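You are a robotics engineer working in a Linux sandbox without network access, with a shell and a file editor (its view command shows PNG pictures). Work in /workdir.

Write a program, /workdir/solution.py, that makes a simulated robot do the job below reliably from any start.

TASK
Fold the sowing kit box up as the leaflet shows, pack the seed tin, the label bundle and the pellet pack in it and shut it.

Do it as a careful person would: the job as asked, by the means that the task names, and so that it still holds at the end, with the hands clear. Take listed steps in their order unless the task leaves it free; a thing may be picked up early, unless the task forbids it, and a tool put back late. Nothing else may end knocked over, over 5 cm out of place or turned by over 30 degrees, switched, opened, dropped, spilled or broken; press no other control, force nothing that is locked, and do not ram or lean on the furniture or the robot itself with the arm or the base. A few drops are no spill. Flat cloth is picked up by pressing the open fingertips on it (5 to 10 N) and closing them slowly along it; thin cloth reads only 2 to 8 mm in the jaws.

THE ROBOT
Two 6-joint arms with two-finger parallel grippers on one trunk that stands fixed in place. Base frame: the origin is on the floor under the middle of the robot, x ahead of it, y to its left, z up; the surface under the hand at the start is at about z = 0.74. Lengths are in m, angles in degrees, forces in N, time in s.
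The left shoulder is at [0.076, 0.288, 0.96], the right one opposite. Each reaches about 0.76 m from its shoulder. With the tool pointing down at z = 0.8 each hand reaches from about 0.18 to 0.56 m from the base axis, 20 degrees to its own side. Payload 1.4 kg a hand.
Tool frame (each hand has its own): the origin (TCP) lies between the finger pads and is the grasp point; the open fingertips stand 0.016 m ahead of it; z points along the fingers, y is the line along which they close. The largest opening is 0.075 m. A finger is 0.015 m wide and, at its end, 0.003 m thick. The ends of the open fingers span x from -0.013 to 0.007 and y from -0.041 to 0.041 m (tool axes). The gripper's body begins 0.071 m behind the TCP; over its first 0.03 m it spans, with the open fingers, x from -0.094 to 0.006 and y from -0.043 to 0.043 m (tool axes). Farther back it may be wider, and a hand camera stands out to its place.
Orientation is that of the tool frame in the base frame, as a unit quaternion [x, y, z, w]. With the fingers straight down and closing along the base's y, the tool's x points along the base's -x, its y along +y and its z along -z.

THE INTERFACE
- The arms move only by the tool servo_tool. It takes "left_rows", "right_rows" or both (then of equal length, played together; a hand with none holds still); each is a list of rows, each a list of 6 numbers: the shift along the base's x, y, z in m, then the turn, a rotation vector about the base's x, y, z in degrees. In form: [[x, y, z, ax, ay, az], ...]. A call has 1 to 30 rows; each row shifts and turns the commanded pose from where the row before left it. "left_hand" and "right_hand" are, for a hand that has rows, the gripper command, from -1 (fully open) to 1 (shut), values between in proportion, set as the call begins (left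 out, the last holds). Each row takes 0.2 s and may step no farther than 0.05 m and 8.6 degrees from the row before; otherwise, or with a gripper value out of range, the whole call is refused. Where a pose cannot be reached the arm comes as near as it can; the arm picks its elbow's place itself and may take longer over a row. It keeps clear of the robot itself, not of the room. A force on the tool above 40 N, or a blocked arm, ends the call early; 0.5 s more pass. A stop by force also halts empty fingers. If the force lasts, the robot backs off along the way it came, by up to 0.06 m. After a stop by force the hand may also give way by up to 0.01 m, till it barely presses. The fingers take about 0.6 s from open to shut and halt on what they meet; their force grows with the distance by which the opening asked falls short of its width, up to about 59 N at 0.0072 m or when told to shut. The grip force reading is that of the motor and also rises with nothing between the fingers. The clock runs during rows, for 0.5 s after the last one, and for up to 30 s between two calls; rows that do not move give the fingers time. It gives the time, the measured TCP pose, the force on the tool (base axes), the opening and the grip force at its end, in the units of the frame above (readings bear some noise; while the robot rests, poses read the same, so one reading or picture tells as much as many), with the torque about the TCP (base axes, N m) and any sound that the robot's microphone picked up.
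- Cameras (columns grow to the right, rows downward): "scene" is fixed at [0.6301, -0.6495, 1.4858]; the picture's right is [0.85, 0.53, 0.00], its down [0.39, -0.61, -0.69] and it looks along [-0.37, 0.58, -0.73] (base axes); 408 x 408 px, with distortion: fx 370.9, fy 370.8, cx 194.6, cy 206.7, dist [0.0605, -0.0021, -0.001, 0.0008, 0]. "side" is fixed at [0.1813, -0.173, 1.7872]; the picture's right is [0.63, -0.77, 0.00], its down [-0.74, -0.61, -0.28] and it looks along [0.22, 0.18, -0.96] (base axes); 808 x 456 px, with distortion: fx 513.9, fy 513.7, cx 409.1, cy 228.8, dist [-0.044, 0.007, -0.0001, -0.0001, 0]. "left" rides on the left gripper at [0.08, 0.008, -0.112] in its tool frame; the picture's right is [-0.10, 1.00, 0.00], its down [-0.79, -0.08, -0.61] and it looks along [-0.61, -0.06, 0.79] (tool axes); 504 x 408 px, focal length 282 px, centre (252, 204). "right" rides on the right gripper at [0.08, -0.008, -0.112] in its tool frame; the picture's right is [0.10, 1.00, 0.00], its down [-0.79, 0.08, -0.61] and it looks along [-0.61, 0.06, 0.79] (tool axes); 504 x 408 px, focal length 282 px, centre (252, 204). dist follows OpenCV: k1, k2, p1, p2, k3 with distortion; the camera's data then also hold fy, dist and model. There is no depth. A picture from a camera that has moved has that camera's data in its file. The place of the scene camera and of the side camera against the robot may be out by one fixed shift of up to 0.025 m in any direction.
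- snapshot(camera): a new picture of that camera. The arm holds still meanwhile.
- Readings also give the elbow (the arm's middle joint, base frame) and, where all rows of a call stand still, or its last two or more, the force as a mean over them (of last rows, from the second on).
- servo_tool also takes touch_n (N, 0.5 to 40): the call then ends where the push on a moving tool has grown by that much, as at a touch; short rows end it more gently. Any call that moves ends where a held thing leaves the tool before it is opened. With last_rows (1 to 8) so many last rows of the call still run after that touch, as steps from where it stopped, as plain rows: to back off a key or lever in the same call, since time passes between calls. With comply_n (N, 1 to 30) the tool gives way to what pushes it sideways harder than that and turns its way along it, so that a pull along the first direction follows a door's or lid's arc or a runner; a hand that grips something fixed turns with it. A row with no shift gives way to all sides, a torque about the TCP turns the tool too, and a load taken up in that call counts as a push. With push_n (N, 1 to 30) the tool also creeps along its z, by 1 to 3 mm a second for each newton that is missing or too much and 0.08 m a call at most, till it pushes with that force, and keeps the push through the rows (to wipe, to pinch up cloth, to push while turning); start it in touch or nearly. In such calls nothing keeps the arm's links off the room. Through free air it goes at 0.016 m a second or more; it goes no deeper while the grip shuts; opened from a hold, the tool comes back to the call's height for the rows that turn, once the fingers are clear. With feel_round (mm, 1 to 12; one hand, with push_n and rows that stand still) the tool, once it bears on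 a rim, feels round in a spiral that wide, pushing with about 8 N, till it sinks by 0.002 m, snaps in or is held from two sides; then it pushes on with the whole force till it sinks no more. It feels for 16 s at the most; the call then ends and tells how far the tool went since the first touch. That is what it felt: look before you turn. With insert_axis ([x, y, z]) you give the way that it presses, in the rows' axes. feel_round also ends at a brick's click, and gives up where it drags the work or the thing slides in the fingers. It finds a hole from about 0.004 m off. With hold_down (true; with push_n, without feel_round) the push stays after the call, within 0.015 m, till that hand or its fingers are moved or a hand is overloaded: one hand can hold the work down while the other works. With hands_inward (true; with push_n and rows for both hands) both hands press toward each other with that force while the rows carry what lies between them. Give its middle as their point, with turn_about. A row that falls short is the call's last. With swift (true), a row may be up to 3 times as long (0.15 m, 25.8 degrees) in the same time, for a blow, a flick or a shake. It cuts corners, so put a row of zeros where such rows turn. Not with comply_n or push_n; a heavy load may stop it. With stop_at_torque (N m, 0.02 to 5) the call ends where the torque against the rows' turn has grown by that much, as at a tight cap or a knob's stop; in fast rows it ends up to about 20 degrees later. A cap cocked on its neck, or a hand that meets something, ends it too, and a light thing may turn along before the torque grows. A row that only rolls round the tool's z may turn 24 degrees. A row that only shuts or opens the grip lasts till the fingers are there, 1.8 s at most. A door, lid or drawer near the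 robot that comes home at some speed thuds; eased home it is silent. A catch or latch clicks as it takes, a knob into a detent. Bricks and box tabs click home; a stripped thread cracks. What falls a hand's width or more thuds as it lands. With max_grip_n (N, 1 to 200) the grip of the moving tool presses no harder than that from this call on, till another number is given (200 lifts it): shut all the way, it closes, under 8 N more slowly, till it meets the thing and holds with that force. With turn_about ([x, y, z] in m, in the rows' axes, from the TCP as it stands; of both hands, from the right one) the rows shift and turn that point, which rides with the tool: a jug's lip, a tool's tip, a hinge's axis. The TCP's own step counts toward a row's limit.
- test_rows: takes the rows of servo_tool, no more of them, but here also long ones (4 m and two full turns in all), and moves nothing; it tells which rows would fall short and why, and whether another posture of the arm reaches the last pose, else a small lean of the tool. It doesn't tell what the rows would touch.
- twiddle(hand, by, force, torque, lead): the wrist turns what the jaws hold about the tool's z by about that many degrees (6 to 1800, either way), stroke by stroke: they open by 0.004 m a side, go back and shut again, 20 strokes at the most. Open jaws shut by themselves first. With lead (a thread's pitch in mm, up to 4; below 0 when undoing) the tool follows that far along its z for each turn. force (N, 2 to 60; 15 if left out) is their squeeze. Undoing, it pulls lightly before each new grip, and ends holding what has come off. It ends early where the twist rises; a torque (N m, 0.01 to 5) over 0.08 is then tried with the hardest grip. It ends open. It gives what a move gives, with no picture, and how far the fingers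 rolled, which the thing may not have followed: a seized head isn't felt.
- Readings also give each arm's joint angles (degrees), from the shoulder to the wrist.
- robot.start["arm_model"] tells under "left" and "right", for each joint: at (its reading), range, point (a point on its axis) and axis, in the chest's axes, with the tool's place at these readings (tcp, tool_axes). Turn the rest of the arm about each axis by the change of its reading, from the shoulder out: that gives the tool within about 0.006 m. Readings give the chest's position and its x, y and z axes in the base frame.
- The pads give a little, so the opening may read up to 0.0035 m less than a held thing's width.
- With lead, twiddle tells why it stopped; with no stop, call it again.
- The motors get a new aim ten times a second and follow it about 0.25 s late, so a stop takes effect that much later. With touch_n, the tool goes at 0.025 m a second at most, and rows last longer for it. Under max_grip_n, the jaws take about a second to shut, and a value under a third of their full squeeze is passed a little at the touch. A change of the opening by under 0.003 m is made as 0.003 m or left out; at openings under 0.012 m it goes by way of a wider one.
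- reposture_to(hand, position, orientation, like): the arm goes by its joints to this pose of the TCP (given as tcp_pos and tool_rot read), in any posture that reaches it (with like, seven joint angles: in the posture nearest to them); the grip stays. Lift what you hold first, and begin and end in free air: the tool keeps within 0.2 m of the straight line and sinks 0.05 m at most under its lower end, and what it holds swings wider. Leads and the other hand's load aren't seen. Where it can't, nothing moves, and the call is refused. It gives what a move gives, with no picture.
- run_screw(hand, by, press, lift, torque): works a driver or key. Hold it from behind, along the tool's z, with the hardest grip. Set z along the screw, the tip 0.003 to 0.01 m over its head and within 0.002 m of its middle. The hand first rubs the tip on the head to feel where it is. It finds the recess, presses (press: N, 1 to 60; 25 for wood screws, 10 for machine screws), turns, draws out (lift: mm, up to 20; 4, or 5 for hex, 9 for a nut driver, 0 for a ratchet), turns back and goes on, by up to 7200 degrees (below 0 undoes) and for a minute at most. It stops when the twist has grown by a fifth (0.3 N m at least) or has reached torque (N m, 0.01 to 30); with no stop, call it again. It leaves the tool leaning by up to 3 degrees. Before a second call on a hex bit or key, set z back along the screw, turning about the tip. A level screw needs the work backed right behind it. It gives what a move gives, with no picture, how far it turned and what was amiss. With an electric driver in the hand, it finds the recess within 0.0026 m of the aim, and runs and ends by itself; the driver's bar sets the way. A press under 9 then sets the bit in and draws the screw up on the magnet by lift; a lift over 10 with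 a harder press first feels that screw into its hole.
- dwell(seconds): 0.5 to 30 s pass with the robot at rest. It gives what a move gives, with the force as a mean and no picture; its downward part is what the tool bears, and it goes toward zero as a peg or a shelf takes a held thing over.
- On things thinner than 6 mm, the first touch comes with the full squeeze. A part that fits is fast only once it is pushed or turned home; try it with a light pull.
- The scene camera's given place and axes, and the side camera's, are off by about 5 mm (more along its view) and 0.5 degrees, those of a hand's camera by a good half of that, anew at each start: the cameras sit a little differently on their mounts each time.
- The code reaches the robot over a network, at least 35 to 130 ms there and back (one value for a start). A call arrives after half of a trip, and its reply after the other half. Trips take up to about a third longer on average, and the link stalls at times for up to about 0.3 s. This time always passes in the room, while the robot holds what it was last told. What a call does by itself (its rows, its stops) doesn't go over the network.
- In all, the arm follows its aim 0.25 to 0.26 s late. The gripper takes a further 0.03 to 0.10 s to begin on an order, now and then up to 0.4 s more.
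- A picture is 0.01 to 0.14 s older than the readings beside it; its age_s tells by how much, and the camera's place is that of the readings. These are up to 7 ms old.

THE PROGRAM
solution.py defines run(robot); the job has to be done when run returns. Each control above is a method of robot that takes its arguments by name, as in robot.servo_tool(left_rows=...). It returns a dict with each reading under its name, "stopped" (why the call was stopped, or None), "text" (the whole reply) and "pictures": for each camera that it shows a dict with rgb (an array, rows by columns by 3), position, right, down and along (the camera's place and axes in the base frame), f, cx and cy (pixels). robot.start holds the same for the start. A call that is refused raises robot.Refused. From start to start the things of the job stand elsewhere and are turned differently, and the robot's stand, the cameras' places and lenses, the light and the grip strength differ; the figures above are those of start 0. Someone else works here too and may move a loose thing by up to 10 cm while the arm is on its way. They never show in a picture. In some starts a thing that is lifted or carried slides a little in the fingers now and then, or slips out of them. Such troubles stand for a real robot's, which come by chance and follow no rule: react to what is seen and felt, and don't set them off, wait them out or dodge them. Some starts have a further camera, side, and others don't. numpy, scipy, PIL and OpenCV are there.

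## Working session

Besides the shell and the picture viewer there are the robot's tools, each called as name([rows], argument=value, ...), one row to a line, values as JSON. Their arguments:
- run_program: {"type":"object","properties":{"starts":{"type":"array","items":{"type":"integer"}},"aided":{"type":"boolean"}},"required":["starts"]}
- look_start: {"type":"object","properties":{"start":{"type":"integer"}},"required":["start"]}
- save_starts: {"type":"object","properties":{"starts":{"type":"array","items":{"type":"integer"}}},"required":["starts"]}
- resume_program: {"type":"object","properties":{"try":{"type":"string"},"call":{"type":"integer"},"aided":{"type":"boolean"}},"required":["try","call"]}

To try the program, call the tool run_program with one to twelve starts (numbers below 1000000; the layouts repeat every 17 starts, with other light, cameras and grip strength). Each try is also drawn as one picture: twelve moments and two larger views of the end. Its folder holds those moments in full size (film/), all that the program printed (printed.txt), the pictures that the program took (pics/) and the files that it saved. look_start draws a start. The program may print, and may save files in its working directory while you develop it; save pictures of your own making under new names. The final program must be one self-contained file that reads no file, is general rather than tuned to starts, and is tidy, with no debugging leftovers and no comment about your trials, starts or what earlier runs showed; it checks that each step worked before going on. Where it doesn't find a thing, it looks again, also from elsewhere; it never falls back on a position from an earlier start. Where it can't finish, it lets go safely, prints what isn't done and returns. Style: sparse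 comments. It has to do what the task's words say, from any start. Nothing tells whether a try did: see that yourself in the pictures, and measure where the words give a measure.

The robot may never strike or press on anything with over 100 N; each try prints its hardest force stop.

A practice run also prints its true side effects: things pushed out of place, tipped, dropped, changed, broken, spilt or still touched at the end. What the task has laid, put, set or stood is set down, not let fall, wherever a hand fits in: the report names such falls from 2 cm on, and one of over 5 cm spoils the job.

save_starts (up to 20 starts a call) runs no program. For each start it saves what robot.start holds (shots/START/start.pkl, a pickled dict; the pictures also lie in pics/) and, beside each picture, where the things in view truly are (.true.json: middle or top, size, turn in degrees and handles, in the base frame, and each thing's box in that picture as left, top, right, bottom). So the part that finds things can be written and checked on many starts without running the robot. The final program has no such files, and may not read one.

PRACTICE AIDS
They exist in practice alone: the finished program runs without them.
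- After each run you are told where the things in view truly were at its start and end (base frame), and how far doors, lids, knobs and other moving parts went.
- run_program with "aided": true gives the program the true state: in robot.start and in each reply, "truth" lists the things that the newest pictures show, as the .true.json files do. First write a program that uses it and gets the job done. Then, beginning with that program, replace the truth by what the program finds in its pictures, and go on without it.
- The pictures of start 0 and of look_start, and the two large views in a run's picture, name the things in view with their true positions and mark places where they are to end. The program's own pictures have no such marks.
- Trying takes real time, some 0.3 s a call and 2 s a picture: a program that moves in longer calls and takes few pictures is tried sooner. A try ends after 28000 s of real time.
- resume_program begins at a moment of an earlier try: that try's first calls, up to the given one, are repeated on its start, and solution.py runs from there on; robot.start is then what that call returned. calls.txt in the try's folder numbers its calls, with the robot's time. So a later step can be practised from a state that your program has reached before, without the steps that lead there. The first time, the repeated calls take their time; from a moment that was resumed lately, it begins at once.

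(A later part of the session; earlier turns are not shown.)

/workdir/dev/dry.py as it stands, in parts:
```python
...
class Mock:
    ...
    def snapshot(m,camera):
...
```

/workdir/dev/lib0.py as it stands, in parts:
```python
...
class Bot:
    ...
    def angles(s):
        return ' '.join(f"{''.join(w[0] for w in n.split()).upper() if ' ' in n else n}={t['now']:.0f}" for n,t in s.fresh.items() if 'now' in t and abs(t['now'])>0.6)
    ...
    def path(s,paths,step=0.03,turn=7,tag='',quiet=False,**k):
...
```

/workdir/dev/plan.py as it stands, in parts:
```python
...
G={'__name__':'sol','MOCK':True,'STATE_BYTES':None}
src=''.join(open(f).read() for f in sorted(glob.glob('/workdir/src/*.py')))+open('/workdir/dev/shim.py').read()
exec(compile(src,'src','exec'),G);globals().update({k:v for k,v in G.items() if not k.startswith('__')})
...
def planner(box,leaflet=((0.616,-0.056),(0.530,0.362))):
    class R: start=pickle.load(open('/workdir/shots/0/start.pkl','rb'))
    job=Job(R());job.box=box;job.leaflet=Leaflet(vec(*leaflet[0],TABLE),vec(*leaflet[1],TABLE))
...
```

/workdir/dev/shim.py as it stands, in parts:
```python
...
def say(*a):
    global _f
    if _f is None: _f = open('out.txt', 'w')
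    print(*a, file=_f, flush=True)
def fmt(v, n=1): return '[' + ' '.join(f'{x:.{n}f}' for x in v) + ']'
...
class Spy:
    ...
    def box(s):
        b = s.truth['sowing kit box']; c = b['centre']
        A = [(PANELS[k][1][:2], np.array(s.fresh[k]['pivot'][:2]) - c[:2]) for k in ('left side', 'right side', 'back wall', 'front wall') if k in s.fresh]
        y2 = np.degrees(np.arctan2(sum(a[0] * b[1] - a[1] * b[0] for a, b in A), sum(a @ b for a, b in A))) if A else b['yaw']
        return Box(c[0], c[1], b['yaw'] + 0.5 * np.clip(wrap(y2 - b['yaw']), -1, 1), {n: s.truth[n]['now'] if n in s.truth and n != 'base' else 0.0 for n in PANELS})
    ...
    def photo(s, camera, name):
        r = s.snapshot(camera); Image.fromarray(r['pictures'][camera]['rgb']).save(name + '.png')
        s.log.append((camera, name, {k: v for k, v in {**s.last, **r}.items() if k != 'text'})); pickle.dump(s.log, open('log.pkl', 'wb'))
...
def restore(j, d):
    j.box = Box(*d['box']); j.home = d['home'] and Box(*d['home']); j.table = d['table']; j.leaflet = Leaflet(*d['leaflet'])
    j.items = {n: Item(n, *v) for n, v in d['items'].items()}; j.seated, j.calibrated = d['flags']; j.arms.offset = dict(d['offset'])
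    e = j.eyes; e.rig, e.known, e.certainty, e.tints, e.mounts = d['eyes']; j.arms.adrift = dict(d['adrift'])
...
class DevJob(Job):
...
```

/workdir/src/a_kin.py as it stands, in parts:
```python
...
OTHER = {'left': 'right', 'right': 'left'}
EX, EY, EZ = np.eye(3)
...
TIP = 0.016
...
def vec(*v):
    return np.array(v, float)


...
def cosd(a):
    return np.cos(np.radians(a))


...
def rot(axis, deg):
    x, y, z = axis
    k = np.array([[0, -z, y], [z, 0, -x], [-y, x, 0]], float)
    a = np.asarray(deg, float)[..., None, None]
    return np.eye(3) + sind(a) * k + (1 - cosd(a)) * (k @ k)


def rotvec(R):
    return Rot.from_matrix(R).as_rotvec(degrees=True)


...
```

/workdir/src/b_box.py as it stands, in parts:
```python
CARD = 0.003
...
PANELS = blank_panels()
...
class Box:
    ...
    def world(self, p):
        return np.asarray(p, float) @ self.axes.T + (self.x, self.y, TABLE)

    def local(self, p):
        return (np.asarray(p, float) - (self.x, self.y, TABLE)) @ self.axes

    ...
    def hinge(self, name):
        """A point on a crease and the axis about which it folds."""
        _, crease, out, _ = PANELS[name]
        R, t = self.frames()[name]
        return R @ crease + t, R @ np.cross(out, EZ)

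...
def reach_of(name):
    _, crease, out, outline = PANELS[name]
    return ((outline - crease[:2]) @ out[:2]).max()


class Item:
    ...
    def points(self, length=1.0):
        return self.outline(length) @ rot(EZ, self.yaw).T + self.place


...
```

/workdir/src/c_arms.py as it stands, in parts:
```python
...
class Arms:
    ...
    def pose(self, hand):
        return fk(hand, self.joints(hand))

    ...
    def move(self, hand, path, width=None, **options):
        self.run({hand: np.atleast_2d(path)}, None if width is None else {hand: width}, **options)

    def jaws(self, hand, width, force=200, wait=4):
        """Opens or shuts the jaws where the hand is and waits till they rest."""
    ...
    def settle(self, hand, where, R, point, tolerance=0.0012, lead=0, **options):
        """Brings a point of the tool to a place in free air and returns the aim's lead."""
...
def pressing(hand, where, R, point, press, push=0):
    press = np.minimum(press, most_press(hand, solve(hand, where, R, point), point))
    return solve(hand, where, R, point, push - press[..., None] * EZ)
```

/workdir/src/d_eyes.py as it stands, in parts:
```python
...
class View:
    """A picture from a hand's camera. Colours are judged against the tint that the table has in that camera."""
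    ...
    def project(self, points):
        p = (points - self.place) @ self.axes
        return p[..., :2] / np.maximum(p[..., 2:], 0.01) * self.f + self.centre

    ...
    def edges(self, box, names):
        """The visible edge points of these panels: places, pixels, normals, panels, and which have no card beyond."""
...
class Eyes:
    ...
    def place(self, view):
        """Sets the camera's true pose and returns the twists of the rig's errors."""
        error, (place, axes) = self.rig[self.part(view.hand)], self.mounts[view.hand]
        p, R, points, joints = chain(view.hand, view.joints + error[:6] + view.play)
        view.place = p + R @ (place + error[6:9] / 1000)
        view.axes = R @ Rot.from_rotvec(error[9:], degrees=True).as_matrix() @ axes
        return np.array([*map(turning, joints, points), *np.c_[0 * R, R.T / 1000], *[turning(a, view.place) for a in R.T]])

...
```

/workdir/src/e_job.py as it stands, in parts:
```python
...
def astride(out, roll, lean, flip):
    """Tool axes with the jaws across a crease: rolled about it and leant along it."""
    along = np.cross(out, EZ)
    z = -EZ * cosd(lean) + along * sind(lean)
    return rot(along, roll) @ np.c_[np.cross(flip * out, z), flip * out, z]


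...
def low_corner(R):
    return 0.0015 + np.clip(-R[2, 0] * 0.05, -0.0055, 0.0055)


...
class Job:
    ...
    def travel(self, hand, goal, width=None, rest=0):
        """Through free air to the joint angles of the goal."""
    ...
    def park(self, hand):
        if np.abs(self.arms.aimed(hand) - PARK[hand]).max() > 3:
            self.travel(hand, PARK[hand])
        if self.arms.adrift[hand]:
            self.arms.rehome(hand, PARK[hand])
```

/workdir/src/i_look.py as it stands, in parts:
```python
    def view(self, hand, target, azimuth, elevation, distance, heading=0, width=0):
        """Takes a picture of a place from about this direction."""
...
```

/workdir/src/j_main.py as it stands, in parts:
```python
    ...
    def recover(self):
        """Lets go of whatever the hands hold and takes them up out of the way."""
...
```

```bash
cd /workdir; ls -la --time-style=full-iso runs/059*/{solution.py,out.txt}; ./ss 059_start0 | head -120
```

```text
-rw-r--r-- 1 agent agent  66516 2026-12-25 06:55:47.646914948 +0000 runs/059_start0/out.txt
-rw-r--r-- 1 agent agent 117744 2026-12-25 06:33:08.318621241 +0000 runs/059_start0/solution.py
-rw-r--r-- 1 agent agent  12347 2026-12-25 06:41:26.652844568 +0000 runs/059_start13/out.txt
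-rw-r--r-- 1 agent agent 117744 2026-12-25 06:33:07.466651492 +0000 runs/059_start13/solution.py
-rw-r--r-- 1 agent agent  11058 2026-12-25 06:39:54.983588441 +0000 runs/059_start16/out.txt
-rw-r--r-- 1 agent agent 117744 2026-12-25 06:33:13.801733533 +0000 runs/059_start16/solution.py
=== 059_start0
locate 1.14
SURVEY #23 t57 cpu4.4 box 407 93 16.5 err 0.6 -0.2 0.2  ed tin[0 0] bundle[11 -3]0 t pack[0 -1]-0
  leaflet [0.616 -0.047] [0.536 0.365] near 0.174 right -0.546 home [0.385 -0.040 0.000] rig [-0.3 -0.1 0.1 -0.3 1.1 -3.0] [0.1 0.6 0.1 0.1 -1.6 -2.4]
STEP put the label bundle aside 1
carry label bundle right [-0.00 -0.00 1.00] to [480 -280 740] 180
HOVER #26 t65 cpu0.0 box 407 93 16.5 err 0.6 -0.2 0.2  ed tin[0 0] bundle[8 -6]1 t pack[0 -1]-0
  held 0.0
TROUBLE the label bundle is not in the jaws
LOOK #41 t90 cpu0.2 box 407 93 16.3 err 0.7 -0.4 -0.0  bundle[10 -3]-1
STEP put the label bundle aside 2
carry label bundle right [-0.00 -0.00 1.00] to [480 -280 740] 180
HOVER #45 t97 cpu0.0 box 407 93 16.3 err 0.7 -0.4 -0.0  ed tin[-1 0] bundle[9 -4]2 t pack[-1 -0]-3
  held 20.0
LOOK #62 t127 cpu0.2 box 407 93 16.3 err 0.8 0.1 -0.0  bundle[9 1]0
STEP slide the box within reach 1
shift 71.1 left (0, 0.25) [-0.00 -0.00 1.00] right (0, -0.155) [-0.00 -0.00 1.00]
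LOOK #87 t166 cpu0.2 box 395 -14 4.1 err -0.9 -0.3 -0.0  bundle[8 -1]-2
STEP slide the box within reach 2
shift 71.1 left (0, 0.25) [-0.00 -0.00 1.00] right (0, -0.155) [-0.00 -0.00 1.00]
LOOK #107 t197 cpu0.2 box 387 -32 1.5 err -0.9 0.1 -0.2  bundle[9 0]-5
STEP measure the blank 1
CALIBRATE #127 t246 cpu1.0 box 386 -32 1.5 err -1.9 0.5 -0.3  ed tin[-0 0] bundle[9 0]-5 t pack[-1 -0]-2
  rig [-0.5 -0.1 0.1 -0.2 1.4 -2.8 -1.0 -2.8 -0.1 -0.2 0.1 0.2] [0.2 0.3 -0.1 0.7 -1.6 -2.6 -3.1 -2.7 2.0 -0.0 0.3 0.1]
STEP lift the left side 1
lift left side right 1 10 42 [-72.5 -0.0 3.0]
  shut 50.0 expected 57.8
#135 R[-111 -1 14] w38 f[1 1 -0] LS=7 box 385 -32 1.8 stopped in row 14 (right hand): the force on the tool passed its limit at 40 N (the readings are from after the stop); the
TROUBLE stopped in row 14 (right hand): the force on the tool passed its limit at 40 N (the readings are from after the stop); the commanded pose is now the measured one
LOOK #143 t279 cpu0.4 box 380 -33 1.0 err -2.6 -0.6 -0.1 LS=7(+2) bundle[8 -1]-0
STEP lift the left side 2
lift left side left -1 -10 42 [-72.5 30.0 3.0]
  shut 54.4 expected 57.4
#153 L[-104 32 27] w39 f[3 -2 -2] LS=21 box 383 -34 2.9 stopped in row 19 (left hand): the force on the tool passed its limit at 40 N (the readings are from after the stop); the
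TROUBLE stopped in row 19 (left hand): the force on the tool passed its limit at 40 N (the readings are from after the stop); the commanded pose is now the measured one
LOOK #161 t317 cpu0.5 box 381 -34 2.2 err -1.7 -0.5 -0.6 LS=21 bundle[13 1]4
STEP lift the right side 1
lift right side right -1 -20 48 [72.5 -30.0 3.0]
  shut 55.1 expected 57.8
LOOK #177 t352 cpu0.4 box 384 -35 2.7 err -1.5 -0.5 -0.1 LS=21 RS=4 bundle[9 -0]0
STEP lift the right side 2
lift right side right -1 -20 48 [72.5 -30.0 3.0]
  shut 55.1 expected 57.7
LOOK #194 t389 cpu0.5 box 384 -38 2.6 err -2.0 0.3 -0.4 LS=20 RS=7 bundle[9 0]0
STEP lift the right side 3
lift right side right -1 -20 48 [72.5 -30.0 3.0]
  shut 58.5 expected 57.5
LOOK #210 t425 cpu0.5 box 380 -40 1.7 err -2.0 0.3 -0.3 LS=20 RS=7 bundle[9 0]0
STEP lift the right side 4
lift right side right -1 -20 48 [72.5 0.0 3.0]
  shut 57.3 expected 57.5
LOOK #226 t461 cpu0.5 box 375 -43 0.8 err -2.3 0.3 -0.1 LS=20 RS=7(-2) bundle[9 0]0
STEP lift the right side 5
lift right side right -1 -10 48 [72.5 -30.0 3.0]
  shut 58.8 expected 57.4
LOOK #242 t497 cpu0.5 box 369 -43 -0.2 err -2.8 -0.5 -0.2 LS=20 RS=8 bundle[8 -0]0
STEP lift the right side 6
lift right side right -1 -10 48 [72.5 -30.0 3.0]
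  shut 56.6 expected 57.3
LOOK #258 t533 cpu0.5 box 364 -43 -1.0 err -2.2 -0.0 -0.1 LS=20 RS=24(-2) bundle[9 -0]0
STEP fold the left side up 1
left side right 1 0 -0.03 -25 hold left [10.0 60.0 3.0] [0.35 0.36 0.87]
LOOK #294 t588 cpu1.2 box 364 -43 0.2 err -4.0 1.0 0.0 LS=93 LFE=-42 LBE=-42 RS=24 bundle[13 1]0
STEP fold the right side up 1
right side right -1 -20 0 -10 hold left [-40.0 100.0 3.0] [0.00 0.26 0.97]
LOOK #334 t651 cpu1.0 box 364 -45 -0.7 err -1.9 0.2 0.1 LS=93 LFE=-42 LBE=-42 RS=91 RFE=-29 RBE=-29 bundle[10 -0]1
STEP lift the inner wall 1
lift inner wall right -1 0 42 [-20.0 -128.0 3.0]
  shut 46.6 expected 49.8
LOOK #350 t686 cpu0.6 box 362 -48 -0.3 err -2.9 -0.6 -0.1 IW=15 LS=93 LFE=-42 LBE=-42 RS=91 RFE=-29 RBE=-29 bundle[8 0]2
STEP turn the left front ear in 1
left front ear right 135.0 0.0 300.0 0.0 hold left [0.0 100.0 3.0] [-0.00 -0.00 1.00]
LOOK #388 t737 cpu0.5 box 363 -46 -0.5 err -1.5 0.6 -0.4 IW=15 LS=84 LFE=83 LBE=-42 RS=91 RFE=-29 RBE=-29 bundle[9 0]2
STEP turn the right front ear in 1
right front ear right 90.0 0.0 330.0 0.0 hold left [0.0 100.0 3.0] [-0.26 0.00 0.97]
LOOK #423 t785 cpu0.5 box 364 -47 -0.5 err -1.3 0.4 -0.2 IW=15 LS=85 LFE=83 LBE=-42 RS=87 RFE=78 RBE=-29 bundle[10 0]4
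STEP turn the left back ear in 1
left back ear left 90.0 15.0 270.0 0.45 hold right [0.0 -100.0 3.0] [-0.18 -0.18 0.97]
LOOK #460 t838 cpu0.6 box 364 -46 -0.6 err -1.4 2.0 -0.3 IW=15 LS=91 LFE=83 LBE=94 RS=87 RFE=78 RBE=-29 bundle[8 1]0
STEP turn the right back ear in 1
right back ear left 90.0 15.0 330.0 0.0 hold right [-0.0 -100.0 3.0] [-0.18 -0.18 0.97]
LOOK #490 t881 cpu0.6 box 363 -47 -0.5 err -1.8 1.3 -0.3 IW=15 LS=91 LFE=83 LBE=94 RS=85 RFE=78 RBE=85 bundle[9 1]0
STEP fold the front wall up 1
front right -1 0 hold left [0.0 100.0 3.0] [-0.26 -0.00 0.97]
LOOK #519 t924 cpu0.9 box 361 -22 -0.3 err -5.3 -2.4 -0.1 FW=0(+5) WT=1(+4) IW=17(-23) BW=9(-9) LS=91 LFE=83 LBE=94 RS=85(-6) RFE=78 RBE=84 bundle[10 -14]0
STEP slide the box within reach 3
shift 71.1 left (0, 0.2) [-0.00 -0.00 1.00] right (-0.04, -0.02) [-0.00 -0.00 1.00]
LOOK #540 t959 cpu0.2 box 374 -23 0.6 err -1.7 3.2 -0.3 IW=17 BW=3(+7) LS=91 LFE=83 LBE=94 RS=85 RFE=78 RBE=84 bundle[10 -14]0
STEP fold the front wall up 2
front right -1 0 hold left [-0.0 100.0 3.0] [-0.26 0.00 0.97]
LOOK #567 t1001 cpu0.9 box 371 -2 0.1 err -4.5 2.7 -0.7 WT=1(+4) IW=17(-8) BW=9(-6) LS=90(-2) LFE=83 LBE=94 RS=85(+3) RFE=78 RBE=84 ed tin[-7 -10] bundle[8 -9]1 t pack[-7 -3]-12
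STEP fold the front wall up 3
front right -1 0 hold left [-0.0 100.0 3.0] [0.00 0.26 0.97]
LOOK #595 t1042 cpu0.8 box 372 24 1.0 err -3.6 -2.2 0.2 WT=1(+4) IW=17(-4) BW=10 LS=90(-2) LFE=82 LBE=94 RS=85(+2) RFE=78 RBE=84 bundle[11 -0]2 t pack[-14 -3]-0
STEP slide the box within reach 4
shift 71.1 left (0, 0.2) [-0.00 -0.00 1.00] right (-0.04, -0.02) [-0.00 -0.00 1.00]
LOOK #618 t1079 cpu0.2 box 384 -18 0.3 err -2.2 2.2 0.0 IW=17 BW=2(+7) LS=90 LFE=82 LBE=94 RS=85 RFE=78 RBE=84 bundle[11 -0]2
STEP fold the front wall up 4
front right -1 0 hold left [-0.0 100.0 3.0] [0.00 0.26 0.97]
LOOK #646 t1121 cpu0.7 box 381 -11 0.1 err -4.8 -10.6 -0.2 FW=3(+2) WT=1(+4) IW=17(-12) BW=8(-6) LS=90(-5) LFE=82 LBE=93 RS=85 RFE=78 RBE=84 ed tin[-8 -11] bundle[8 -11]2 t pack[-5 -13]-2
STEP fold the front wall up 5
front right -1 0 hold left [-0.0 100.0 3.0] [-0.18 0.18 0.97]
LOOK #674 t1164 cpu0.8 box 384 14 0.7 err -1.7 -4.6 0.5 FW=11 WT=1(+4) IW=17(-2) BW=9 LS=89(-2) LFE=83 LBE=93 RS=85 RFE=78 RBE=84 ed tin[-8 -11] bundle[12 -2]1 t pack[-11 9]2
STEP fold the front wall up 6
front right -1 0 hold left [-0.0 100.0 3.0] [0.00 0.26 0.97]
LOOK #702 t1204 cpu0.8 box 387 25 2.2 err 66.2 48.2 -2.3 FW=17(+47) WT=-2(+7) IW=10(-13) BW=13(-5) L=2(-2) LS=87(-4) LFE=83 LBE=93 RS=82(-10) RFE=78 RBE=84 ed tin[-8 -11] bundle[9 -2]0
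STEP slide the box within reach 5
shift 63.6 left (0, 0.1) [0.00 0.50 0.87] right (-0.04, -0.02) [-0.18 -0.18 0.97]
#711 R[-102 -31 43] w0 f[1 -0 -1] FW=44 WT=-1 IW=15 BW=10 LS=69 LFE=83 LBE=97 RFE=78 box 458 30 -5.1 tilt10 stopped in row 3 (right hand): the held thing left the tool; the commanded pose is
LOOK #727 t1246 cpu0.2 box 423 -40 3.6 err -46.1 -51.1 -1.3 FW=42(-25) WT=-1 IW=15(-5) BW=9(+5) L=-0(+2) LS=56(+31) LFE=68(+14) LBE=94 RS=81 RFE=78 RBE=84 bundle[9 -2]0
STEP slide the box within reach 6
shift 71.1 left (0, 0.2) [-0.00 -0.00 1.00] right (-0.04, -0.02) [-0.00 -0.00 1.00]
LOOK #751 t1283 cpu0.2 box 404 -33 -0.8 err -42.5 -42.7 -4.0 FW=42 IW=15 BW=3(+6) LS=24(+32) LFE=64(+4) LBE=94 RS=81 RFE=78 RBE=84 ed tin[-7 -2] bundle[9 -2]0 t pack[18 2]-68
STEP fold the left side up 2
left side right 1 0 0 -10 hold left [40.0 100.0 3.0] [-0.01 0.50 0.87]
LOOK #778 t1328 cpu1.3 box 441 0 3.3 err -27.4 -11.6 -3.9 FW=40(+2) IW=15 BW=4 LS=43(+40) LFE=83(+8) LBE=94(-18) RS=92(-11) RFE=88(-10) RBE=82(+2) ed tin[-7 -2] t pack[18 2]-68
FAILED slide the box within reach six tries failed
```

```bash
cd /workdir && ./ss 059_start13 059_start16; sed -n '/put the label bundle aside 1/,/TROUBLE/p' runs/059_start0/out.txt | cut -c1-150
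```

```text
=== 059_start13
locate 1.18
SURVEY #22 t52 cpu4.7 box 474 141 17.6 err 15.2 -7.0 -0.5  ed tin[12 -9] bundle[2 -17]-3 t pack[5 -10]-2
  leaflet [0.760 -0.010] [0.797 0.412] near 0.328 right -0.456 home [0.428 -0.040 0.000] rig [0.2 -0.2 -0.5 -3.5 -1.7 0.7] [-1.3 0.3 -0.2 -1.0 0.5 0.7]
STEP put the seed tin aside 1
carry seed tin right [-0.22 -0.14 0.97] to [460 -300 740] 0
HOVER #26 t59 cpu0.0 box 474 141 17.6 err 15.2 -7.0 -0.5  ed tin[10 -7] bundle[2 -17]-3 t pack[5 -10]-2
  held 52.0
LOOK #45 t90 cpu0.2 box 474 142 17.3 err 14.8 -5.8 -0.8  bundle[-1 -13]-8 t pack[7 -11]-1 MISSING seed tin
STEP find the seed tin 1
SEARCH #50 t100 cpu0.2 box 474 142 17.3 err 14.8 -5.8 -0.8  bundle[4 -17]-3 t pack[7 -9]2 ed tin[8 -10]
STEP slide the box within reach 1
shift 70.8 left (0, 0.25) [-0.00 -0.00 1.00] right (0, -0.155) [-0.18 -0.18 0.97]
LOOK #77 t142 cpu0.2 box 425 -6 1.5 err -15.6 -15.5 -7.3  bundle[4 -17]-3 t pack[11 -9]-1 MISSING seed tin
STEP find the seed tin 2
SEARCH #82 t152 cpu0.2 box 425 -6 1.5 err -15.6 -15.5 -7.3  bundle[3 -17]-3 t pack[7 -11]0 ed tin[8 -10]
STEP slide the box within reach 2
shift 71.1 left (0, 0.25) [-0.00 -0.00 1.00] right (0, -0.155) [-0.00 -0.00 1.00]
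LOOK #101 t182 cpu0.2 box 454 -21 7.1 err 11.4 -5.4 -0.8  bundle[3 -17]-3 t pack[9 -9]-2 ed tin[8 -10]
STEP slide the box within reach 3
shift 71.1 left (0, 0.25) [-0.00 -0.00 1.00] right (0, -0.155) [-0.00 -0.00 1.00]
LOOK #121 t212 cpu0.2 box 439 -29 3.5 err 11.6 -5.4 -0.7  bundle[3 -17]-3 t pack[9 -8]0 ed tin[8 -10]
STEP slide the box within reach 4
shift 71.1 left (0, 0.25) [-0.00 -0.00 1.00] right (0, -0.155) [-0.00 -0.00 1.00]
LOOK #140 t240 cpu0.2 box 434 -32 2.4 err 11.5 -5.3 -0.7  bundle[3 -17]-3 t pack[10 -8]-1 ed tin[8 -10]
STEP measure the blank 1
CALIBRATE #160 t288 cpu1.1 box 433 -35 2.2 err 10.7 -7.5 -0.8  bundle[3 -17]-3 t pack[10 -8]-1 ed tin[8 -10]
  rig [-0.0 0.0 -0.6 -3.4 -1.5 0.8 -1.7 -0.7 0.5 -0.1 0.1 0.1] [-1.5 0.2 -0.4 -0.6 0.7 0.7 1.6 -1.6 -0.8 -0.2 0.6 0.2]
STEP lift the left side 1
lift left side left -1 -30 42 [-72.5 30.0 3.0]
  shut 46.0 expected 57.8
LOOK #175 t324 cpu0.5 box 430 -33 2.5 err 8.7 -6.0 -0.5 LS=17(-6) bundle[3 -17]-3 t pack[7 -6]-0 MISSING seed tin
STEP find the seed tin 3
SEARCH #192 t365 cpu0.5 box 430 -33 2.5 err 8.7 -6.0 -0.5 LS=17 bundle[9 -24]-2 t pack[8 -12]-4 MISSING seed tin
STEP find the seed tin 4
SEARCH #199 t383 cpu0.3 box 430 -33 2.5 err 8.7 -6.0 -0.5 LS=17 bundle[3 -22]1 t pack[7 -13]1 ed tin[7 -10]
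STEP lift the right side 1
lift right side right 1 -10 55 [72.5 -30.0 3.0]
  shut 46.0 expected 57.8
LOOK #215 t416 cpu0.4 box 433 -36 1.9 err 9.8 -5.9 -1.2 LS=17 bundle[4 -16]-4 t pack[6 -9]-1 MISSING seed tin
STEP find the seed tin 5
SEARCH #218 t422 cpu0.1 box 433 -36 1.9 err 9.8 -5.9 -1.1 LS=17 bundle[4 -16]-4 t pack[6 -13]-2 ed tin[5 -11]
STEP lift the right side 2
lift right side right 1 -10 55 [72.5 -30.0 3.0]
  shut 46.0 expected 57.8
LOOK #233 t457 cpu0.5 box 434 -39 1.9 err 9.9 -6.6 -1.1 LS=17 bundle[4 -16]-4 t pack[6 -9]-1 MISSING seed tin
STEP find the seed tin 6
SEARCH #238 t468 cpu0.2 box 434 -39 1.9 err 9.9 -6.6 -1.1 LS=17 bundle[4 -19]-4 t pack[6 -13]-1 ed tin[8 -11]
STEP lift the right side 3
lift right side right 1 -10 55 [72.5 -30.0 3.0]
  shut 46.4 expected 57.8
LOOK #257 t508 cpu0.5 box 437 -40 2.2 err 10.2 -6.6 -0.9 LS=17 RS=8(-2) bundle[2 -16]-4 t pack[6 -9]-1 MISSING seed tin
FAILED find the seed tin six tries failed
=== 059_start16
locate 0.91
SURVEY #23 t58 cpu4.4 box 337 128 167.0 err -4.7 0.1 0.0  ed tin[-4 -1] bundle[-7 5]-1 t pack[-3 -2]-1
  leaflet [0.598 -0.073] [0.575 0.355] near 0.17 right -0.498 home [0.385 0.060 180.000] rig [0.1 0.2 0.1 1.1 -0.4 -1.5] [0.1 0.4 -0.1 1.6 -1.2 1.3]
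STEP put the seed tin aside 1
carry seed tin right [-0.23 -0.13 0.97] to [460 -340 740] 45
HOVER #26 t65 cpu0.0 box 337 128 167.0 err -4.7 0.1 -0.0  ed tin[-5 -2] bundle[-7 5]-1 t pack[-3 -2]-1
  held 51.9
LOOK #45 t98 cpu0.2 box 337 129 167.0 err -5.1 0.9 0.0  bundle[-7 5]-4 MISSING seed tin
STEP find the seed tin 1
SEARCH #48 t104 cpu0.1 box 337 129 167.0 err -5.1 0.9 0.1  bundle[-9 6]-0 t pack[-5 -2]-0 ed tin[-5 -3]
STEP put the label bundle aside 1
carry label bundle right [-0.00 -0.00 1.00] to [340 -320 740] 180
HOVER #51 t109 cpu0.0 box 337 129 167.0 err -5.1 0.9 0.1  bundle[-9 3]-2 t pack[-5 -2]-0 ed tin[-5 -3]
  held 19.9
LOOK #69 t137 cpu0.2 box 337 129 166.9 err -5.2 0.5 -0.0  bundle[-15 -0]-2 MISSING seed tin
STEP find the seed tin 2
SEARCH #72 t143 cpu0.1 box 337 129 166.9 err -5.2 0.5 0.0  bundle[-13 -2]-1 t pack[-6 -1]3 ed tin[-4 -3]
STEP put the pellet pack aside 1
carry pellet pack right [-0.25 -0.08 0.97] to [360 -400 740] 0
HOVER #75 t148 cpu0.0 box 337 129 166.9 err -5.2 0.5 -0.0  bundle[-13 -2]-1 t pack[-5 -3]0 ed tin[-4 -3]
  held 44.1
LOOK #98 t186 cpu0.2 box 337 129 166.9 err -5.1 0.6 -0.1  bundle[-15 -4]-4 t pack[-4 -5]0 MISSING seed tin
STEP find the seed tin 3
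SEARCH #101 t191 cpu0.1 box 337 129 166.9 err -5.1 0.6 0.0  bundle[-12 -3]0 t pack[-4 -2]0 ed tin[-5 -3]
STEP slide the box within reach 1
shift 71.1 left (0, -0.155) [-0.00 -0.00 1.00] right (0, 0.25) [-0.00 -0.00 1.00]
LOOK #123 t226 cpu0.2 box 369 78 176.4 err -5.2 -0.1 0.1  bundle[-14 -1]-2 t pack[-5 -5]0
STEP slide the box within reach 2
shift 71.1 left (0, -0.155) [-0.00 -0.00 1.00] right (0, 0.25) [-0.00 -0.00 1.00]
LOOK #143 t258 cpu0.2 box 375 70 178.2 err -5.5 0.7 0.1  bundle[-15 -1]-4 t pack[-5 -4]0
STEP slide the box within reach 3
shift 71.1 left (0, -0.155) [-0.00 -0.00 1.00] right (0, 0.25) [-0.00 -0.00 1.00]
LOOK #163 t289 cpu0.2 box 377 67 178.6 err -5.6 0.3 -0.2  bundle[-14 -2]-2 t pack[-5 -5]0
STEP slide the box within reach 4
shift 71.1 left (0, -0.155) [-0.00 -0.00 1.00] right (0, 0.25) [-0.00 -0.00 1.00]
LOOK #182 t319 cpu0.2 box 378 67 178.7 err -6.3 -0.4 -0.3  bundle[-15 -2]-6 t pack[-6 -5]0
STEP slide the box within reach 5
shift 71.1 left (0, -0.155) [-0.00 -0.00 1.00] right (0, 0.25) [-0.00 -0.00 1.00]
LOOK #202 t350 cpu0.2 box 378 66 178.8 err -5.9 0.4 -0.1  bundle[-16 -1]-4 t pack[-5 -4]-0
STEP slide the box within reach 6
shift 71.1 left (0, -0.155) [-0.00 -0.00 1.00] right (0, 0.25) [-0.00 -0.00 1.00]
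LOOK #224 t382 cpu0.2 box 379 65 178.9 err -6.2 0.2 0.0  bundle[-15 -1]-2 t pack[-6 -5]0
FAILED slide the box within reach six tries failed
STEP put the label bundle aside 1
carry label bundle right [-0.00 -0.00 1.00] to [480 -280 740] 180
#24 R[-52 -292 85] w55 f[2 1 -1] 
#25 R[-52 -292 85] w55 f[1 0 -0] 
HOVER #26 t65 cpu0.0 box 407 93 16.5 err 0.6 -0.2 0.2  ed tin[0 0] bundle[8 -6]1 t pack[0 -1]-0
#27 R[-53 -293 31] w55 f[-1 -0 -2] 
#28 R[-53 -294 30] w55 f[1 0 -0] 
#29 R[-54 -295 5] w55 f[0 -0 -0] 
#30 R[-54 -295 5] w55 f[-0 0 -1] 
#31 R[-55 -295 4] w0 f[1 -1 -0] 
#32 R[-55 -295 4] w0 f[1 -0 -0] 
  held 0.0
TROUBLE the label bundle is not in the jaws
```

```bash
cd /workdir && cat > dev/rec.py <<'E'
import sys;sys.path.insert(0,'/workdir/dev')
from plan import *
import cv2,json
def records(run):
    f=open(glob.glob(f'/workdir/runs/{run}*/rec.pkl')[0],'rb');out=[]
    try:
        while True: out.append(pickle.load(f))
    except EOFError: return out
def job_of(d,run=None):
    class R: start=pickle.load(open('/workdir/shots/0/start.pkl','rb'))
    j=Job(R());restore(j,d);return j
def views_of(r,j):
    V=[]
    for h,p,w in r['shots']:
        p=dict(p);p['rgb']=cv2.imdecode(np.frombuffer(p['rgb'],'u1'),1)
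        v=View(h,p,j.eyes.mounts[h],w,j.eyes.tints.get(h));j.eyes.tints[h]=v.tint;j.eyes.place(v);V.append(v)
    return V
def true_box(r):
    s=Spy.__new__(Spy);s.truth=r['truth'];s.fresh={k:r['truth'][k] for k in r['seen']};return s.box()
def draw(v,box=None,items=(),k=1):
    im=cv2.resize(np.clip(v.rgb,0,255).astype('u1'),None,fx=k,fy=k,interpolation=cv2.INTER_CUBIC)
    if box:
        p,uv,n,o,outer=v.edges(box,PANELS)
        for a,b in zip(uv,outer): cv2.circle(im,tuple((a*k*16-8).astype(int)),12,(255,0,0) if b else (0,255,0),-1,cv2.LINE_AA,4)
    for i in items:
        for sh in (1,0.22)[:1+('bundle' in i.name)]: cv2.polylines(im,[cv2.convexHull((v.project(i.points(sh))*k*16-8).astype('i4'))],True,(255,0,255),1,cv2.LINE_AA,4)
    return im
def save(ims,cols=3,name='m'):
    ims=list(ims);ims+=[0*ims[0]]*(-len(ims)%cols)
    cv2.imwrite(f'/workdir/pics/{name}.png',np.vstack([np.hstack(ims[i:i+cols]) for i in range(0,len(ims),cols)])[...,::-1])
E
python - <<'P'
import sys;sys.path.insert(0,'dev')
from rec import *
for r in records('059_start0')[:5]: print(r['kind'],r['truth']['label bundle']['centre'],r['truth']['label bundle']['yaw'])
P
sed -n '/STEP lift the left side 1/,/STEP lift the right side 3/p' runs/059_start0/out.txt | grep -v '^#1[3-9][0-9] [LR]\[[-0-9 ]* [0-9][0-9][0-9]\]' | cut -c1-100; sed -n '/STEP lift the right side 1/,/LOOK/p' runs/059_start13/out.txt | cut -c1-100
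```

```text
survey [0.431, -0.2, 0.749] -17.0
hover [0.431, -0.2, 0.749] -17.0
look [0.338, -0.2, 0.749] -17.0
hover [0.338, -0.2, 0.749] -17.0
look [0.472, -0.275, 0.749] -1.0
STEP lift the left side 1
lift left side right 1 10 42 [-72.5 -0.0 3.0]
#128 R[-111 5 61] w68 f[0 -0 0] 
#129 R[-110 7 11] w68 f[1 0 -0] 
#130 R[-114 3 3] w68 f[0 -0 -2] 
#131 R[-116 3 1] w68 f[-2 -1 -17] 
#132 R[-112 3 0] w59 f[1 -0 -18]  box 385 -32 1.7
#133 R[-109 3 1] w50 f[-0 -0 -18]  box 383 -32 1.7
#134 R[-109 3 1] w50 f[1 1 -18] 
  shut 50.0 expected 57.8
#135 R[-111 -1 14] w38 f[1 1 -0] LS=7 box 385 -32 1.8 stopped in row 14 (right hand): the force on t
TROUBLE stopped in row 14 (right hand): the force on the tool passed its limit at 40 N (the readings
#137 R[-102 1 9] w13 f[-2 -0 -0]  box 383 -32 1.2
LOOK #143 t279 cpu0.4 box 380 -33 1.0 err -2.6 -0.6 -0.1 LS=7(+2) bundle[8 -1]-0
STEP lift the left side 2
lift left side left -1 -10 42 [-72.5 30.0 3.0]
#145 L[-111 24 65] w69 f[0 -2 0]  box 383 -32 1.1
#146 L[-110 23 16] w69 f[-1 1 -1] 
#147 L[-110 24 14] w69 f[-1 -1 -1] 
#148 L[-112 26 8] w69 f[0 -1 -4] 
#149 L[-114 27 6] w69 f[0 0 -19] 
#150 L[-106 29 5] w54 f[1 0 -18]  box 381 -33 1.1
#151 L[-106 28 5] w54 f[-0 1 -19] 
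#152 L[-106 28 5] w54 f[1 1 -18] 
  shut 54.4 expected 57.4
#153 L[-104 32 27] w39 f[3 -2 -2] LS=21 box 383 -34 2.9 stopped in row 19 (left hand): the force on 
TROUBLE stopped in row 19 (left hand): the force on the tool passed its limit at 40 N (the readings 
#154 L[-100 33 23] w27 f[2 -2 -1] 
#155 L[-70 4 95] w0 f[1 -1 -0] 
LOOK #161 t317 cpu0.5 box 381 -34 2.2 err -1.7 -0.5 -0.6 LS=21 bundle[13 1]4
STEP lift the right side 1
lift right side right -1 -20 48 [72.5 -30.0 3.0]
#163 R[105 -27 65] w68 f[-1 0 -1]  box 383 -34 2.9
#164 R[106 -27 14] w68 f[1 0 0] 
#165 R[107 -27 13] w68 f[1 -0 -0] 
#166 R[106 -28 2] w68 f[-0 -0 -4] 
#167 R[105 -31 -2] w68 f[1 -1 -18] 
#168 R[100 -31 -2] w57 f[2 1 -18]  box 385 -34 2.9
#169 R[100 -30 -2] w55 f[-0 -1 -17] 
#170 R[100 -30 -2] w55 f[1 -1 -18] 
  shut 55.1 expected 57.8
#171 R[75 -31 3] w0 f[-2 -2 -6] RS=4 box 386 -35 2.9
#172 R[99 -31 30] w68 f[1 1 -6] 
#173 R[110 -31 74] w69 f[5 1 0]  box 385 -35 3.0
LOOK #177 t352 cpu0.4 box 384 -35 2.7 err -1.5 -0.5 -0.1 LS=21 RS=4 bundle[9 -0]0
STEP lift the right side 2
lift right side right -1 -20 48 [72.5 -30.0 3.0]
#179 R[107 -26 66] w69 f[-2 -1 1] 
#180 R[108 -26 16] w69 f[-2 -0 0] 
#181 R[107 -27 12] w69 f[-2 -1 1] 
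#182 R[106 -26 9] w69 f[-0 1 -1] 
#183 R[106 -28 2] w69 f[3 1 -1] 
#184 R[105 -30 -1] w69 f[2 0 -18] 
#185 R[100 -30 -2] w56 f[2 -1 -18]  box 388 -36 3.0
#186 R[100 -29 -2] w55 f[-1 -0 -18] 
#187 R[100 -29 -2] w55 f[-1 0 -20] 
  shut 55.1 expected 57.7
#188 R[78 -30 3] w0 f[-2 -1 -6] LS=20 RS=7 box 387 -38 3.0
#189 R[103 -32 30] w68 f[0 0 -6]  box 387 -37 3.0
#190 R[114 -31 75] w69 f[4 1 0]  box 386 -38 3.0
LOOK #194 t389 cpu0.5 box 384 -38 2.6 err -2.0 0.3 -0.4 LS=20 RS=7 bundle[9 0]0
STEP lift the right side 3
STEP lift the right side 1
lift right side right 1 -10 55 [72.5 -30.0 3.0]
#200 R[115 -30 66] w69 f[2 2 -0]  box 421 -27 3.0
#201 R[116 -31 14] w69 f[1 1 0] 
#202 R[116 -31 11] w69 f[2 0 -0] 
#203 R[115 -31 3] w69 f[4 2 -2] 
#204 R[114 -33 0] w69 f[-1 -0 -16] 
#205 R[109 -34 0] w52 f[1 -0 -16] RS=1 box 424 -28 3.2
#206 R[112 -32 0] w47 f[-0 0 -14]  box 423 -28 3.2
#207 R[112 -31 0] w46 f[1 1 -15] RS=2
#208 R[112 -32 0] w46 f[-2 -1 -16] 
  shut 46.0 expected 57.8
#209 R[90 -33 3] w0 f[-1 -1 -4] RS=0 box 423 -30 3.0
#210 R[111 -34 32] w68 f[1 0 -5] 
#211 R[118 -33 69] w68 f[-4 -1 0]  box 423 -30 3.1
#212 R[12 -96 223] w0 f[-1 -1 -1] 
#214 L[54 128 219] w0 f[0 -1 0] 
LOOK #215 t416 cpu0.4 box 433 -36 1.9 err 9.8 -5.9 -1.2 LS=17 bundle[4 -16]-4 t pack[6 -9]-1 MISSING
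```

```bash
cd /workdir && cat > dev/t12.py <<'E'
def run(robot):
    job=DevJob(robot);spy=job.spy;arms=job.arms;spy.verbose=False;self=job
    for name,hand,flip,lean,spot,az in (('right side','right',-1,-20,0.03,75),('right side','right',-1,-20,0.03,75)):
        spy.snapshot('side');T=spy.box();job.box=box=T
        _, crease, out, _ = PANELS[name];inset=0.009
        width, span = reach_of(name) + inset + 0.011, reach_of(name) * cosd(box.angles[name]) + inset
        def pad(R, flip, opening, share=1.0): return vec(low_corner(R), -flip * (opening / 2 + 0.001) * (2 * share - 1), TIP)
        place = box.world(crease + spot * np.cross(out, EZ) - inset * out + CARD / 2 * EZ)
        axis=box.hinge(name)[1];R = box.axes @ astride(out, -2.6, lean, flip);top=48
        def at(place, roll, opening, press, share=1.0):
            axes, point = rot(axis, roll) @ R, pad(R, flip, opening, share)
            return pressing(hand, place + axes @ (point - pad(R, flip, opening)), axes, point, press)
        def anchor(): return arms.point(hand, pad(R, flip, arms.width(hand)))
        def tell(w,pic=False):
            w_=arms.width(hand);b=spy.box();Rm=arms.pose(hand)[1]
            say(w,'pin',fmt(b.local(anchor())*1e3),'out',fmt(b.local(arms.point(hand,pad(R,flip,w_,0)))*1e3),'roll',fmt(rotvec(Rm@R.T)@b.axes),f'w{w_*1e3:.1f} g{arms.reading[hand+"_grip_force"]} a{b.angles[name]}',fmt(-np.array(arms.reading[hand+'_force'])@b.axes,0))
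            if pic: spy.photo(OTHER[hand],f'p{spy.n}')
        self.park(hand)
        job.view(OTHER[hand],box.world(vec(0.1,-0.03,0.01)),az,35,0.25)
        self.travel(hand, at(place + 0.06 * EZ, 0, width, 0), width)
        lead = arms.settle(hand, place + 0.008 * EZ, R, pad(R, flip, width));tell('hover',1)
        arms.move(hand, at(place + lead, 0, width, 2), step=0.004);tell('touch')
        arms.move(hand, at(np.r_[anchor()[:2], place[2]], 0, width, 19, 0.6), step=0.012);tell('press',1)
        arms.move(hand, at(anchor(), 0, span, 19, 0.75), 0, step=0.002, max_grip_n=16)
        held = arms.jaws(hand, 0, 16, wait=2);tell('shut',1)
        place, rolls = anchor(), np.linspace(0, top + 3, 20)
        for k in range(1,19,2):
            try: arms.move(hand, [at(place, a, held - 0.007 * a / top, 19) for a in rolls[k:k+2]])
            except Trouble as e: say(e);break
            tell(f'r{rolls[k+1]:.0f}',k in(3,7,11))
            if arms.width(hand)<0.03: break
        job.recover()
E
./mk dev/t12.py 0 059_start0 127
```

```text
Traceback (most recent call last):
  File "/workdir/dev/dry.py", line 67, in <module>
    G={'__name__':'sol','MOCK':True};exec(compile(src,'solution.py','exec'),G);m=Mock();G['run'](m);print('dry ok, calls',m.n)
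                                                                                        ~~~~~~~~^^^
  File "solution.py", line 2038, in run
    spy.snapshot('side');T=spy.box();job.box=box=T
    ~~~~~~~~~~~~^^^^^^^^
  File "solution.py", line 1966, in snapshot
    r = s.robot.snapshot(camera=camera); s.n += 1; s.note(r); s.shot = r; s.keep(); return r
  File "/workdir/dev/dry.py", line 44, in snapshot
    m.n+=1;j=m.job;h=camera;p,R=np.array(m.r[h+'_tcp_pos']),Rot.from_quat(m.r[h+'_tool_rot']).as_matrix();mp,mR=j.eyes.mounts[h]
                                         ~~~^^^^^^^^^^^^^^
KeyError: 'side_tcp_pos'
```

resume_program(try="059_start0", call=127, aided=true)

```text
start 0: the program ran to its end; ended at 342 s after 61 calls; force stops 0; side effects: none; picture: runs/060_start0/film.png
truly, at the start (base frame, m): sowing kit box middle [0.406, 0.093, 0.741], turned 16.0 degrees; seed tin middle [0.613, -0.158, 0.75], turned 118.0 degrees; sowing kit box inside top [0.406, 0.094, 0.743], turned 16.0 degrees; label bundle middle [0.431, -0.2, 0.749], turned -17.0 degrees; pellet pack middle [0.342, -0.332, 0.75], turned -178.0 degrees; sowing kit box left side middle [0.305, 0.063, 0.741], turned to -0.0 degrees (shut 90.0, open 0.0); sowing kit box left back ear middle [0.277, 0.159, 0.741], turned to 0.0 degrees (shut 90.0, open 0.0); sowing kit box left front ear middle [0.334, -0.036, 0.741], turned to -0.0 degrees (shut 90.0, open 0.0); sowing kit box back wall middle [0.378, 0.189, 0.741], turned to -0.0 degrees (shut 90.0, open 0.0); sowing kit box front wall middle [0.435, -0.004, 0.741], turned to -0.0 degrees (shut 90.0, open 0.0); sowing kit box wall top middle [0.442, -0.03, 0.741], turned to -0.0 degrees (shut 90.0, open 0.0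); sowing kit box inner wall middle [0.45, -0.056, 0.741], turned to 0.0 degrees (shut 90.0, open 0.0); sowing kit box right side middle [0.508, 0.122, 0.741], turned to -0.0 degrees (shut 90.0, open 0.0); sowing kit box left lid wing middle [0.258, 0.257, 0.741], turned to 0.0 degrees (shut 90.0, open 0.0); sowing kit box lid middle [0.351, 0.281, 0.741], turned to 0.0 degrees (shut 90.0, open 0.0); sowing kit box right back ear middle [0.479, 0.218, 0.741], turned to 0.0 degrees (shut 90.0, open 0.0)
truly, at the end (base frame, m): sowing kit box middle [0.392, -0.033, 0.742], turned 2.0 degrees; seed tin middle [0.613, -0.158, 0.75], turned 118.0 degrees; sowing kit box inside top [0.392, -0.031, 0.743], turned 2.0 degrees; label bundle middle [0.472, -0.275, 0.749], turned -1.0 degrees; pellet pack middle [0.342, -0.332, 0.75], turned -178.0 degrees; sowing kit box lid flap middle [0.382, 0.254, 0.742], turned to 0.2 degrees (shut 90.0, open 0.0); sowing kit box inner wall middle [0.397, -0.188, 0.742], turned to 0.0 degrees (shut 90.0, open 0.0); sowing kit box lid middle [0.385, 0.163, 0.742], turned to -0.0 degrees (shut 90.0, open 0.0); sowing kit box wall top middle [0.396, -0.161, 0.742], turned to -0.1 degrees (shut 90.0, open 0.0); sowing kit box left lid wing middle [0.29, 0.163, 0.742], turned to 0.3 degrees (shut 90.0, open 0.0); sowing kit box right lid wing middle [0.48, 0.17, 0.742], turned to 0.2 degrees (shut 90.0, open 0.0); sowing kit box front wall middle [0.395, -0.133, 0.742], turned to 0.2 degrees (shut 90.0, open 0.0); sowing kit box left front ear middle [0.29, -0.139, 0.742], turned to 0.1 degrees (shut 90.0, open 0.0); sowing kit box right front ear middle [0.498, -0.132, 0.752], turned to 0.1 degrees (shut 90.0, open 0.0); sowing kit box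 back wall middle [0.389, 0.068, 0.742], turned to -0.0 degrees (shut 90.0, open 0.0); leaflet middle [0.672, 0.172, 0.873], turned -79.0 degrees
truly, parts that move: sowing kit box left side turns from 90 (shut) to 0 (open) degrees: -0 at the start, -0 to 0.1 on the way, 0.1 at the end; sowing kit box left back ear turns from 90 (shut) to 0 (open) degrees: 0 at the start, 0 to 0.2 on the way, 0.2 at the end; sowing kit box left front ear turns from 90 (shut) to 0 (open) degrees: -0 at the start, -0 to 0.1 on the way, 0.1 at the end; sowing kit box back wall turns from 90 (shut) to 0 (open) degrees: -0 at the start, -0.1 to 0.1 on the way, -0 at the end; sowing kit box front wall turns from 90 (shut) to 0 (open) degrees: -0 at the start, -0 to 0.2 on the way, 0.2 at the end; sowing kit box wall top turns from 90 (shut) to 0 (open) degrees: -0 at the start, -0.1 to -0 on the way, -0.1 at the end; sowing kit box inner wall turns from 90 (shut) to 0 (open) degrees: 0 at the start, 0 to 0.1 on the way, 0 at the end; sowing kit box right side turns from 90 (shut) to 0 (open) degrees: -0 at the start, -0 to 52.8 on the way, 27.1 at the end
```

```bash
cd /workdir && ./o | cut -c1-150; ls runs/060*/p*.png
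```

```text
hover pin [73.4 -29.9 11.7] out [143.8 -30.3 9.1] roll [-0.1 -0.5 -0.3] w68.4 g0.1 a0.0 [-1 -0 0]
touch pin [71.3 -29.9 1.9] out [141.7 -29.9 -1.0] roll [-0.2 -0.2 0.1] w68.4 g0.0 a0.0 [-1 -1 -1]
press pin [71.2 -33.3 -2.6] out [141.3 -32.8 -5.2] roll [-0.9 -0.4 0.5] w68.1 g0.1 a0.0 [1 -0 -18]
shut pin [72.3 -33.2 -2.8] out [128.2 -33.1 -4.8] roll [0.3 -0.5 0.2] w54.0 g10.0 a0.1 [-1 -0 -19]
r5 pin [72.6 -32.1 -2.6] out [127.8 -31.9 0.1] roll [1.0 -5.4 0.4] w53.3 g12.4 a5.7 [-0 0 -19]
r11 pin [72.2 -31.4 -2.2] out [126.5 -31.3 5.6] roll [1.1 -10.8 0.4] w52.9 g10.7 a12.0 [-2 -0 -19]
r16 pin [76.9 -31.4 -1.6] out [115.6 -31.3 7.4] roll [0.6 -15.7 0.2] w37.7 g0.0 a2.9 [0 -0 -16]
r21 pin [78.2 -33.2 -0.7] out [80.1 -33.2 -0.1] roll [0.0 -19.0 0.5] w0.0 g0.9 a2.9 [1 -0 -15]
hover pin [72.2 -30.4 10.7] out [142.6 -30.7 7.9] roll [-0.3 -0.3 -0.3] w68.4 g0.1 a2.9 [0 1 -1]
touch pin [71.5 -31.6 1.5] out [141.8 -31.8 -1.1] roll [-0.5 -0.5 -0.2] w68.4 g0.1 a2.9 [1 1 -2]
press pin [70.8 -34.4 -2.5] out [141.2 -34.1 -5.1] roll [-0.9 -0.4 0.1] w68.4 g0.0 a2.9 [1 -0 -18]
shut pin [71.3 -34.4 -3.0] out [127.6 -35.0 -4.9] roll [0.7 -0.7 -0.0] w54.4 g13.0 a3.0 [-1 0 -18]
r5 pin [70.6 -33.5 -2.6] out [127.0 -33.9 -0.1] roll [1.2 -5.2 0.1] w54.4 g12.1 a8.3 [-1 -1 -21]
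r11 pin [70.4 -32.9 -2.3] out [125.8 -33.2 5.7] roll [1.2 -10.8 0.2] w54.0 g10.1 a15.1 [-1 0 -18]
r16 pin [78.1 -32.5 -1.4] out [124.4 -33.1 10.7] roll [1.1 -17.1 -0.1] w45.9 g7.7 a20.7 [0 -0 -18]
r21 pin [79.4 -32.4 -0.7] out [122.5 -33.0 14.6] roll [1.0 -22.1 -0.1] w43.7 g16.9 a25.4 [-2 -1 -14]
r27 pin [79.7 -32.4 -0.1] out [121.2 -33.0 19.2] roll [0.8 -27.5 -0.2] w43.7 g15.8 a30.8 [-2 -2 -12]
r32 pin [79.7 -31.8 1.0] out [118.4 -32.7 23.9] roll [1.2 -33.2 -0.5] w42.9 g12.9 a36.5 [-2 -0 -11]
r38 pin [79.0 -31.0 1.1] out [115.6 -31.9 27.1] roll [1.2 -38.1 -0.4] w42.9 g11.5 a41.7 [-3 -1 -9]
r43 pin [80.5 -31.1 3.1] out [112.1 -31.5 30.8] roll [1.4 -43.9 -0.0] w40.0 g11.4 a47.9 [-3 -1 -9]
r48 pin [80.3 -31.0 3.6] out [109.3 -31.4 33.9] roll [1.7 -48.9 0.0] w40.0 g11.0 a52.8 [-3 -0 -9]
runs/060_start0/p135.png
runs/060_start0/p138.png
runs/060_start0/p142.png
runs/060_start0/p145.png
runs/060_start0/p148.png
runs/060_start0/p162.png
runs/060_start0/p165.png
runs/060_start0/p169.png
runs/060_start0/p172.png
runs/060_start0/p175.png
runs/060_start0/p178.png
```

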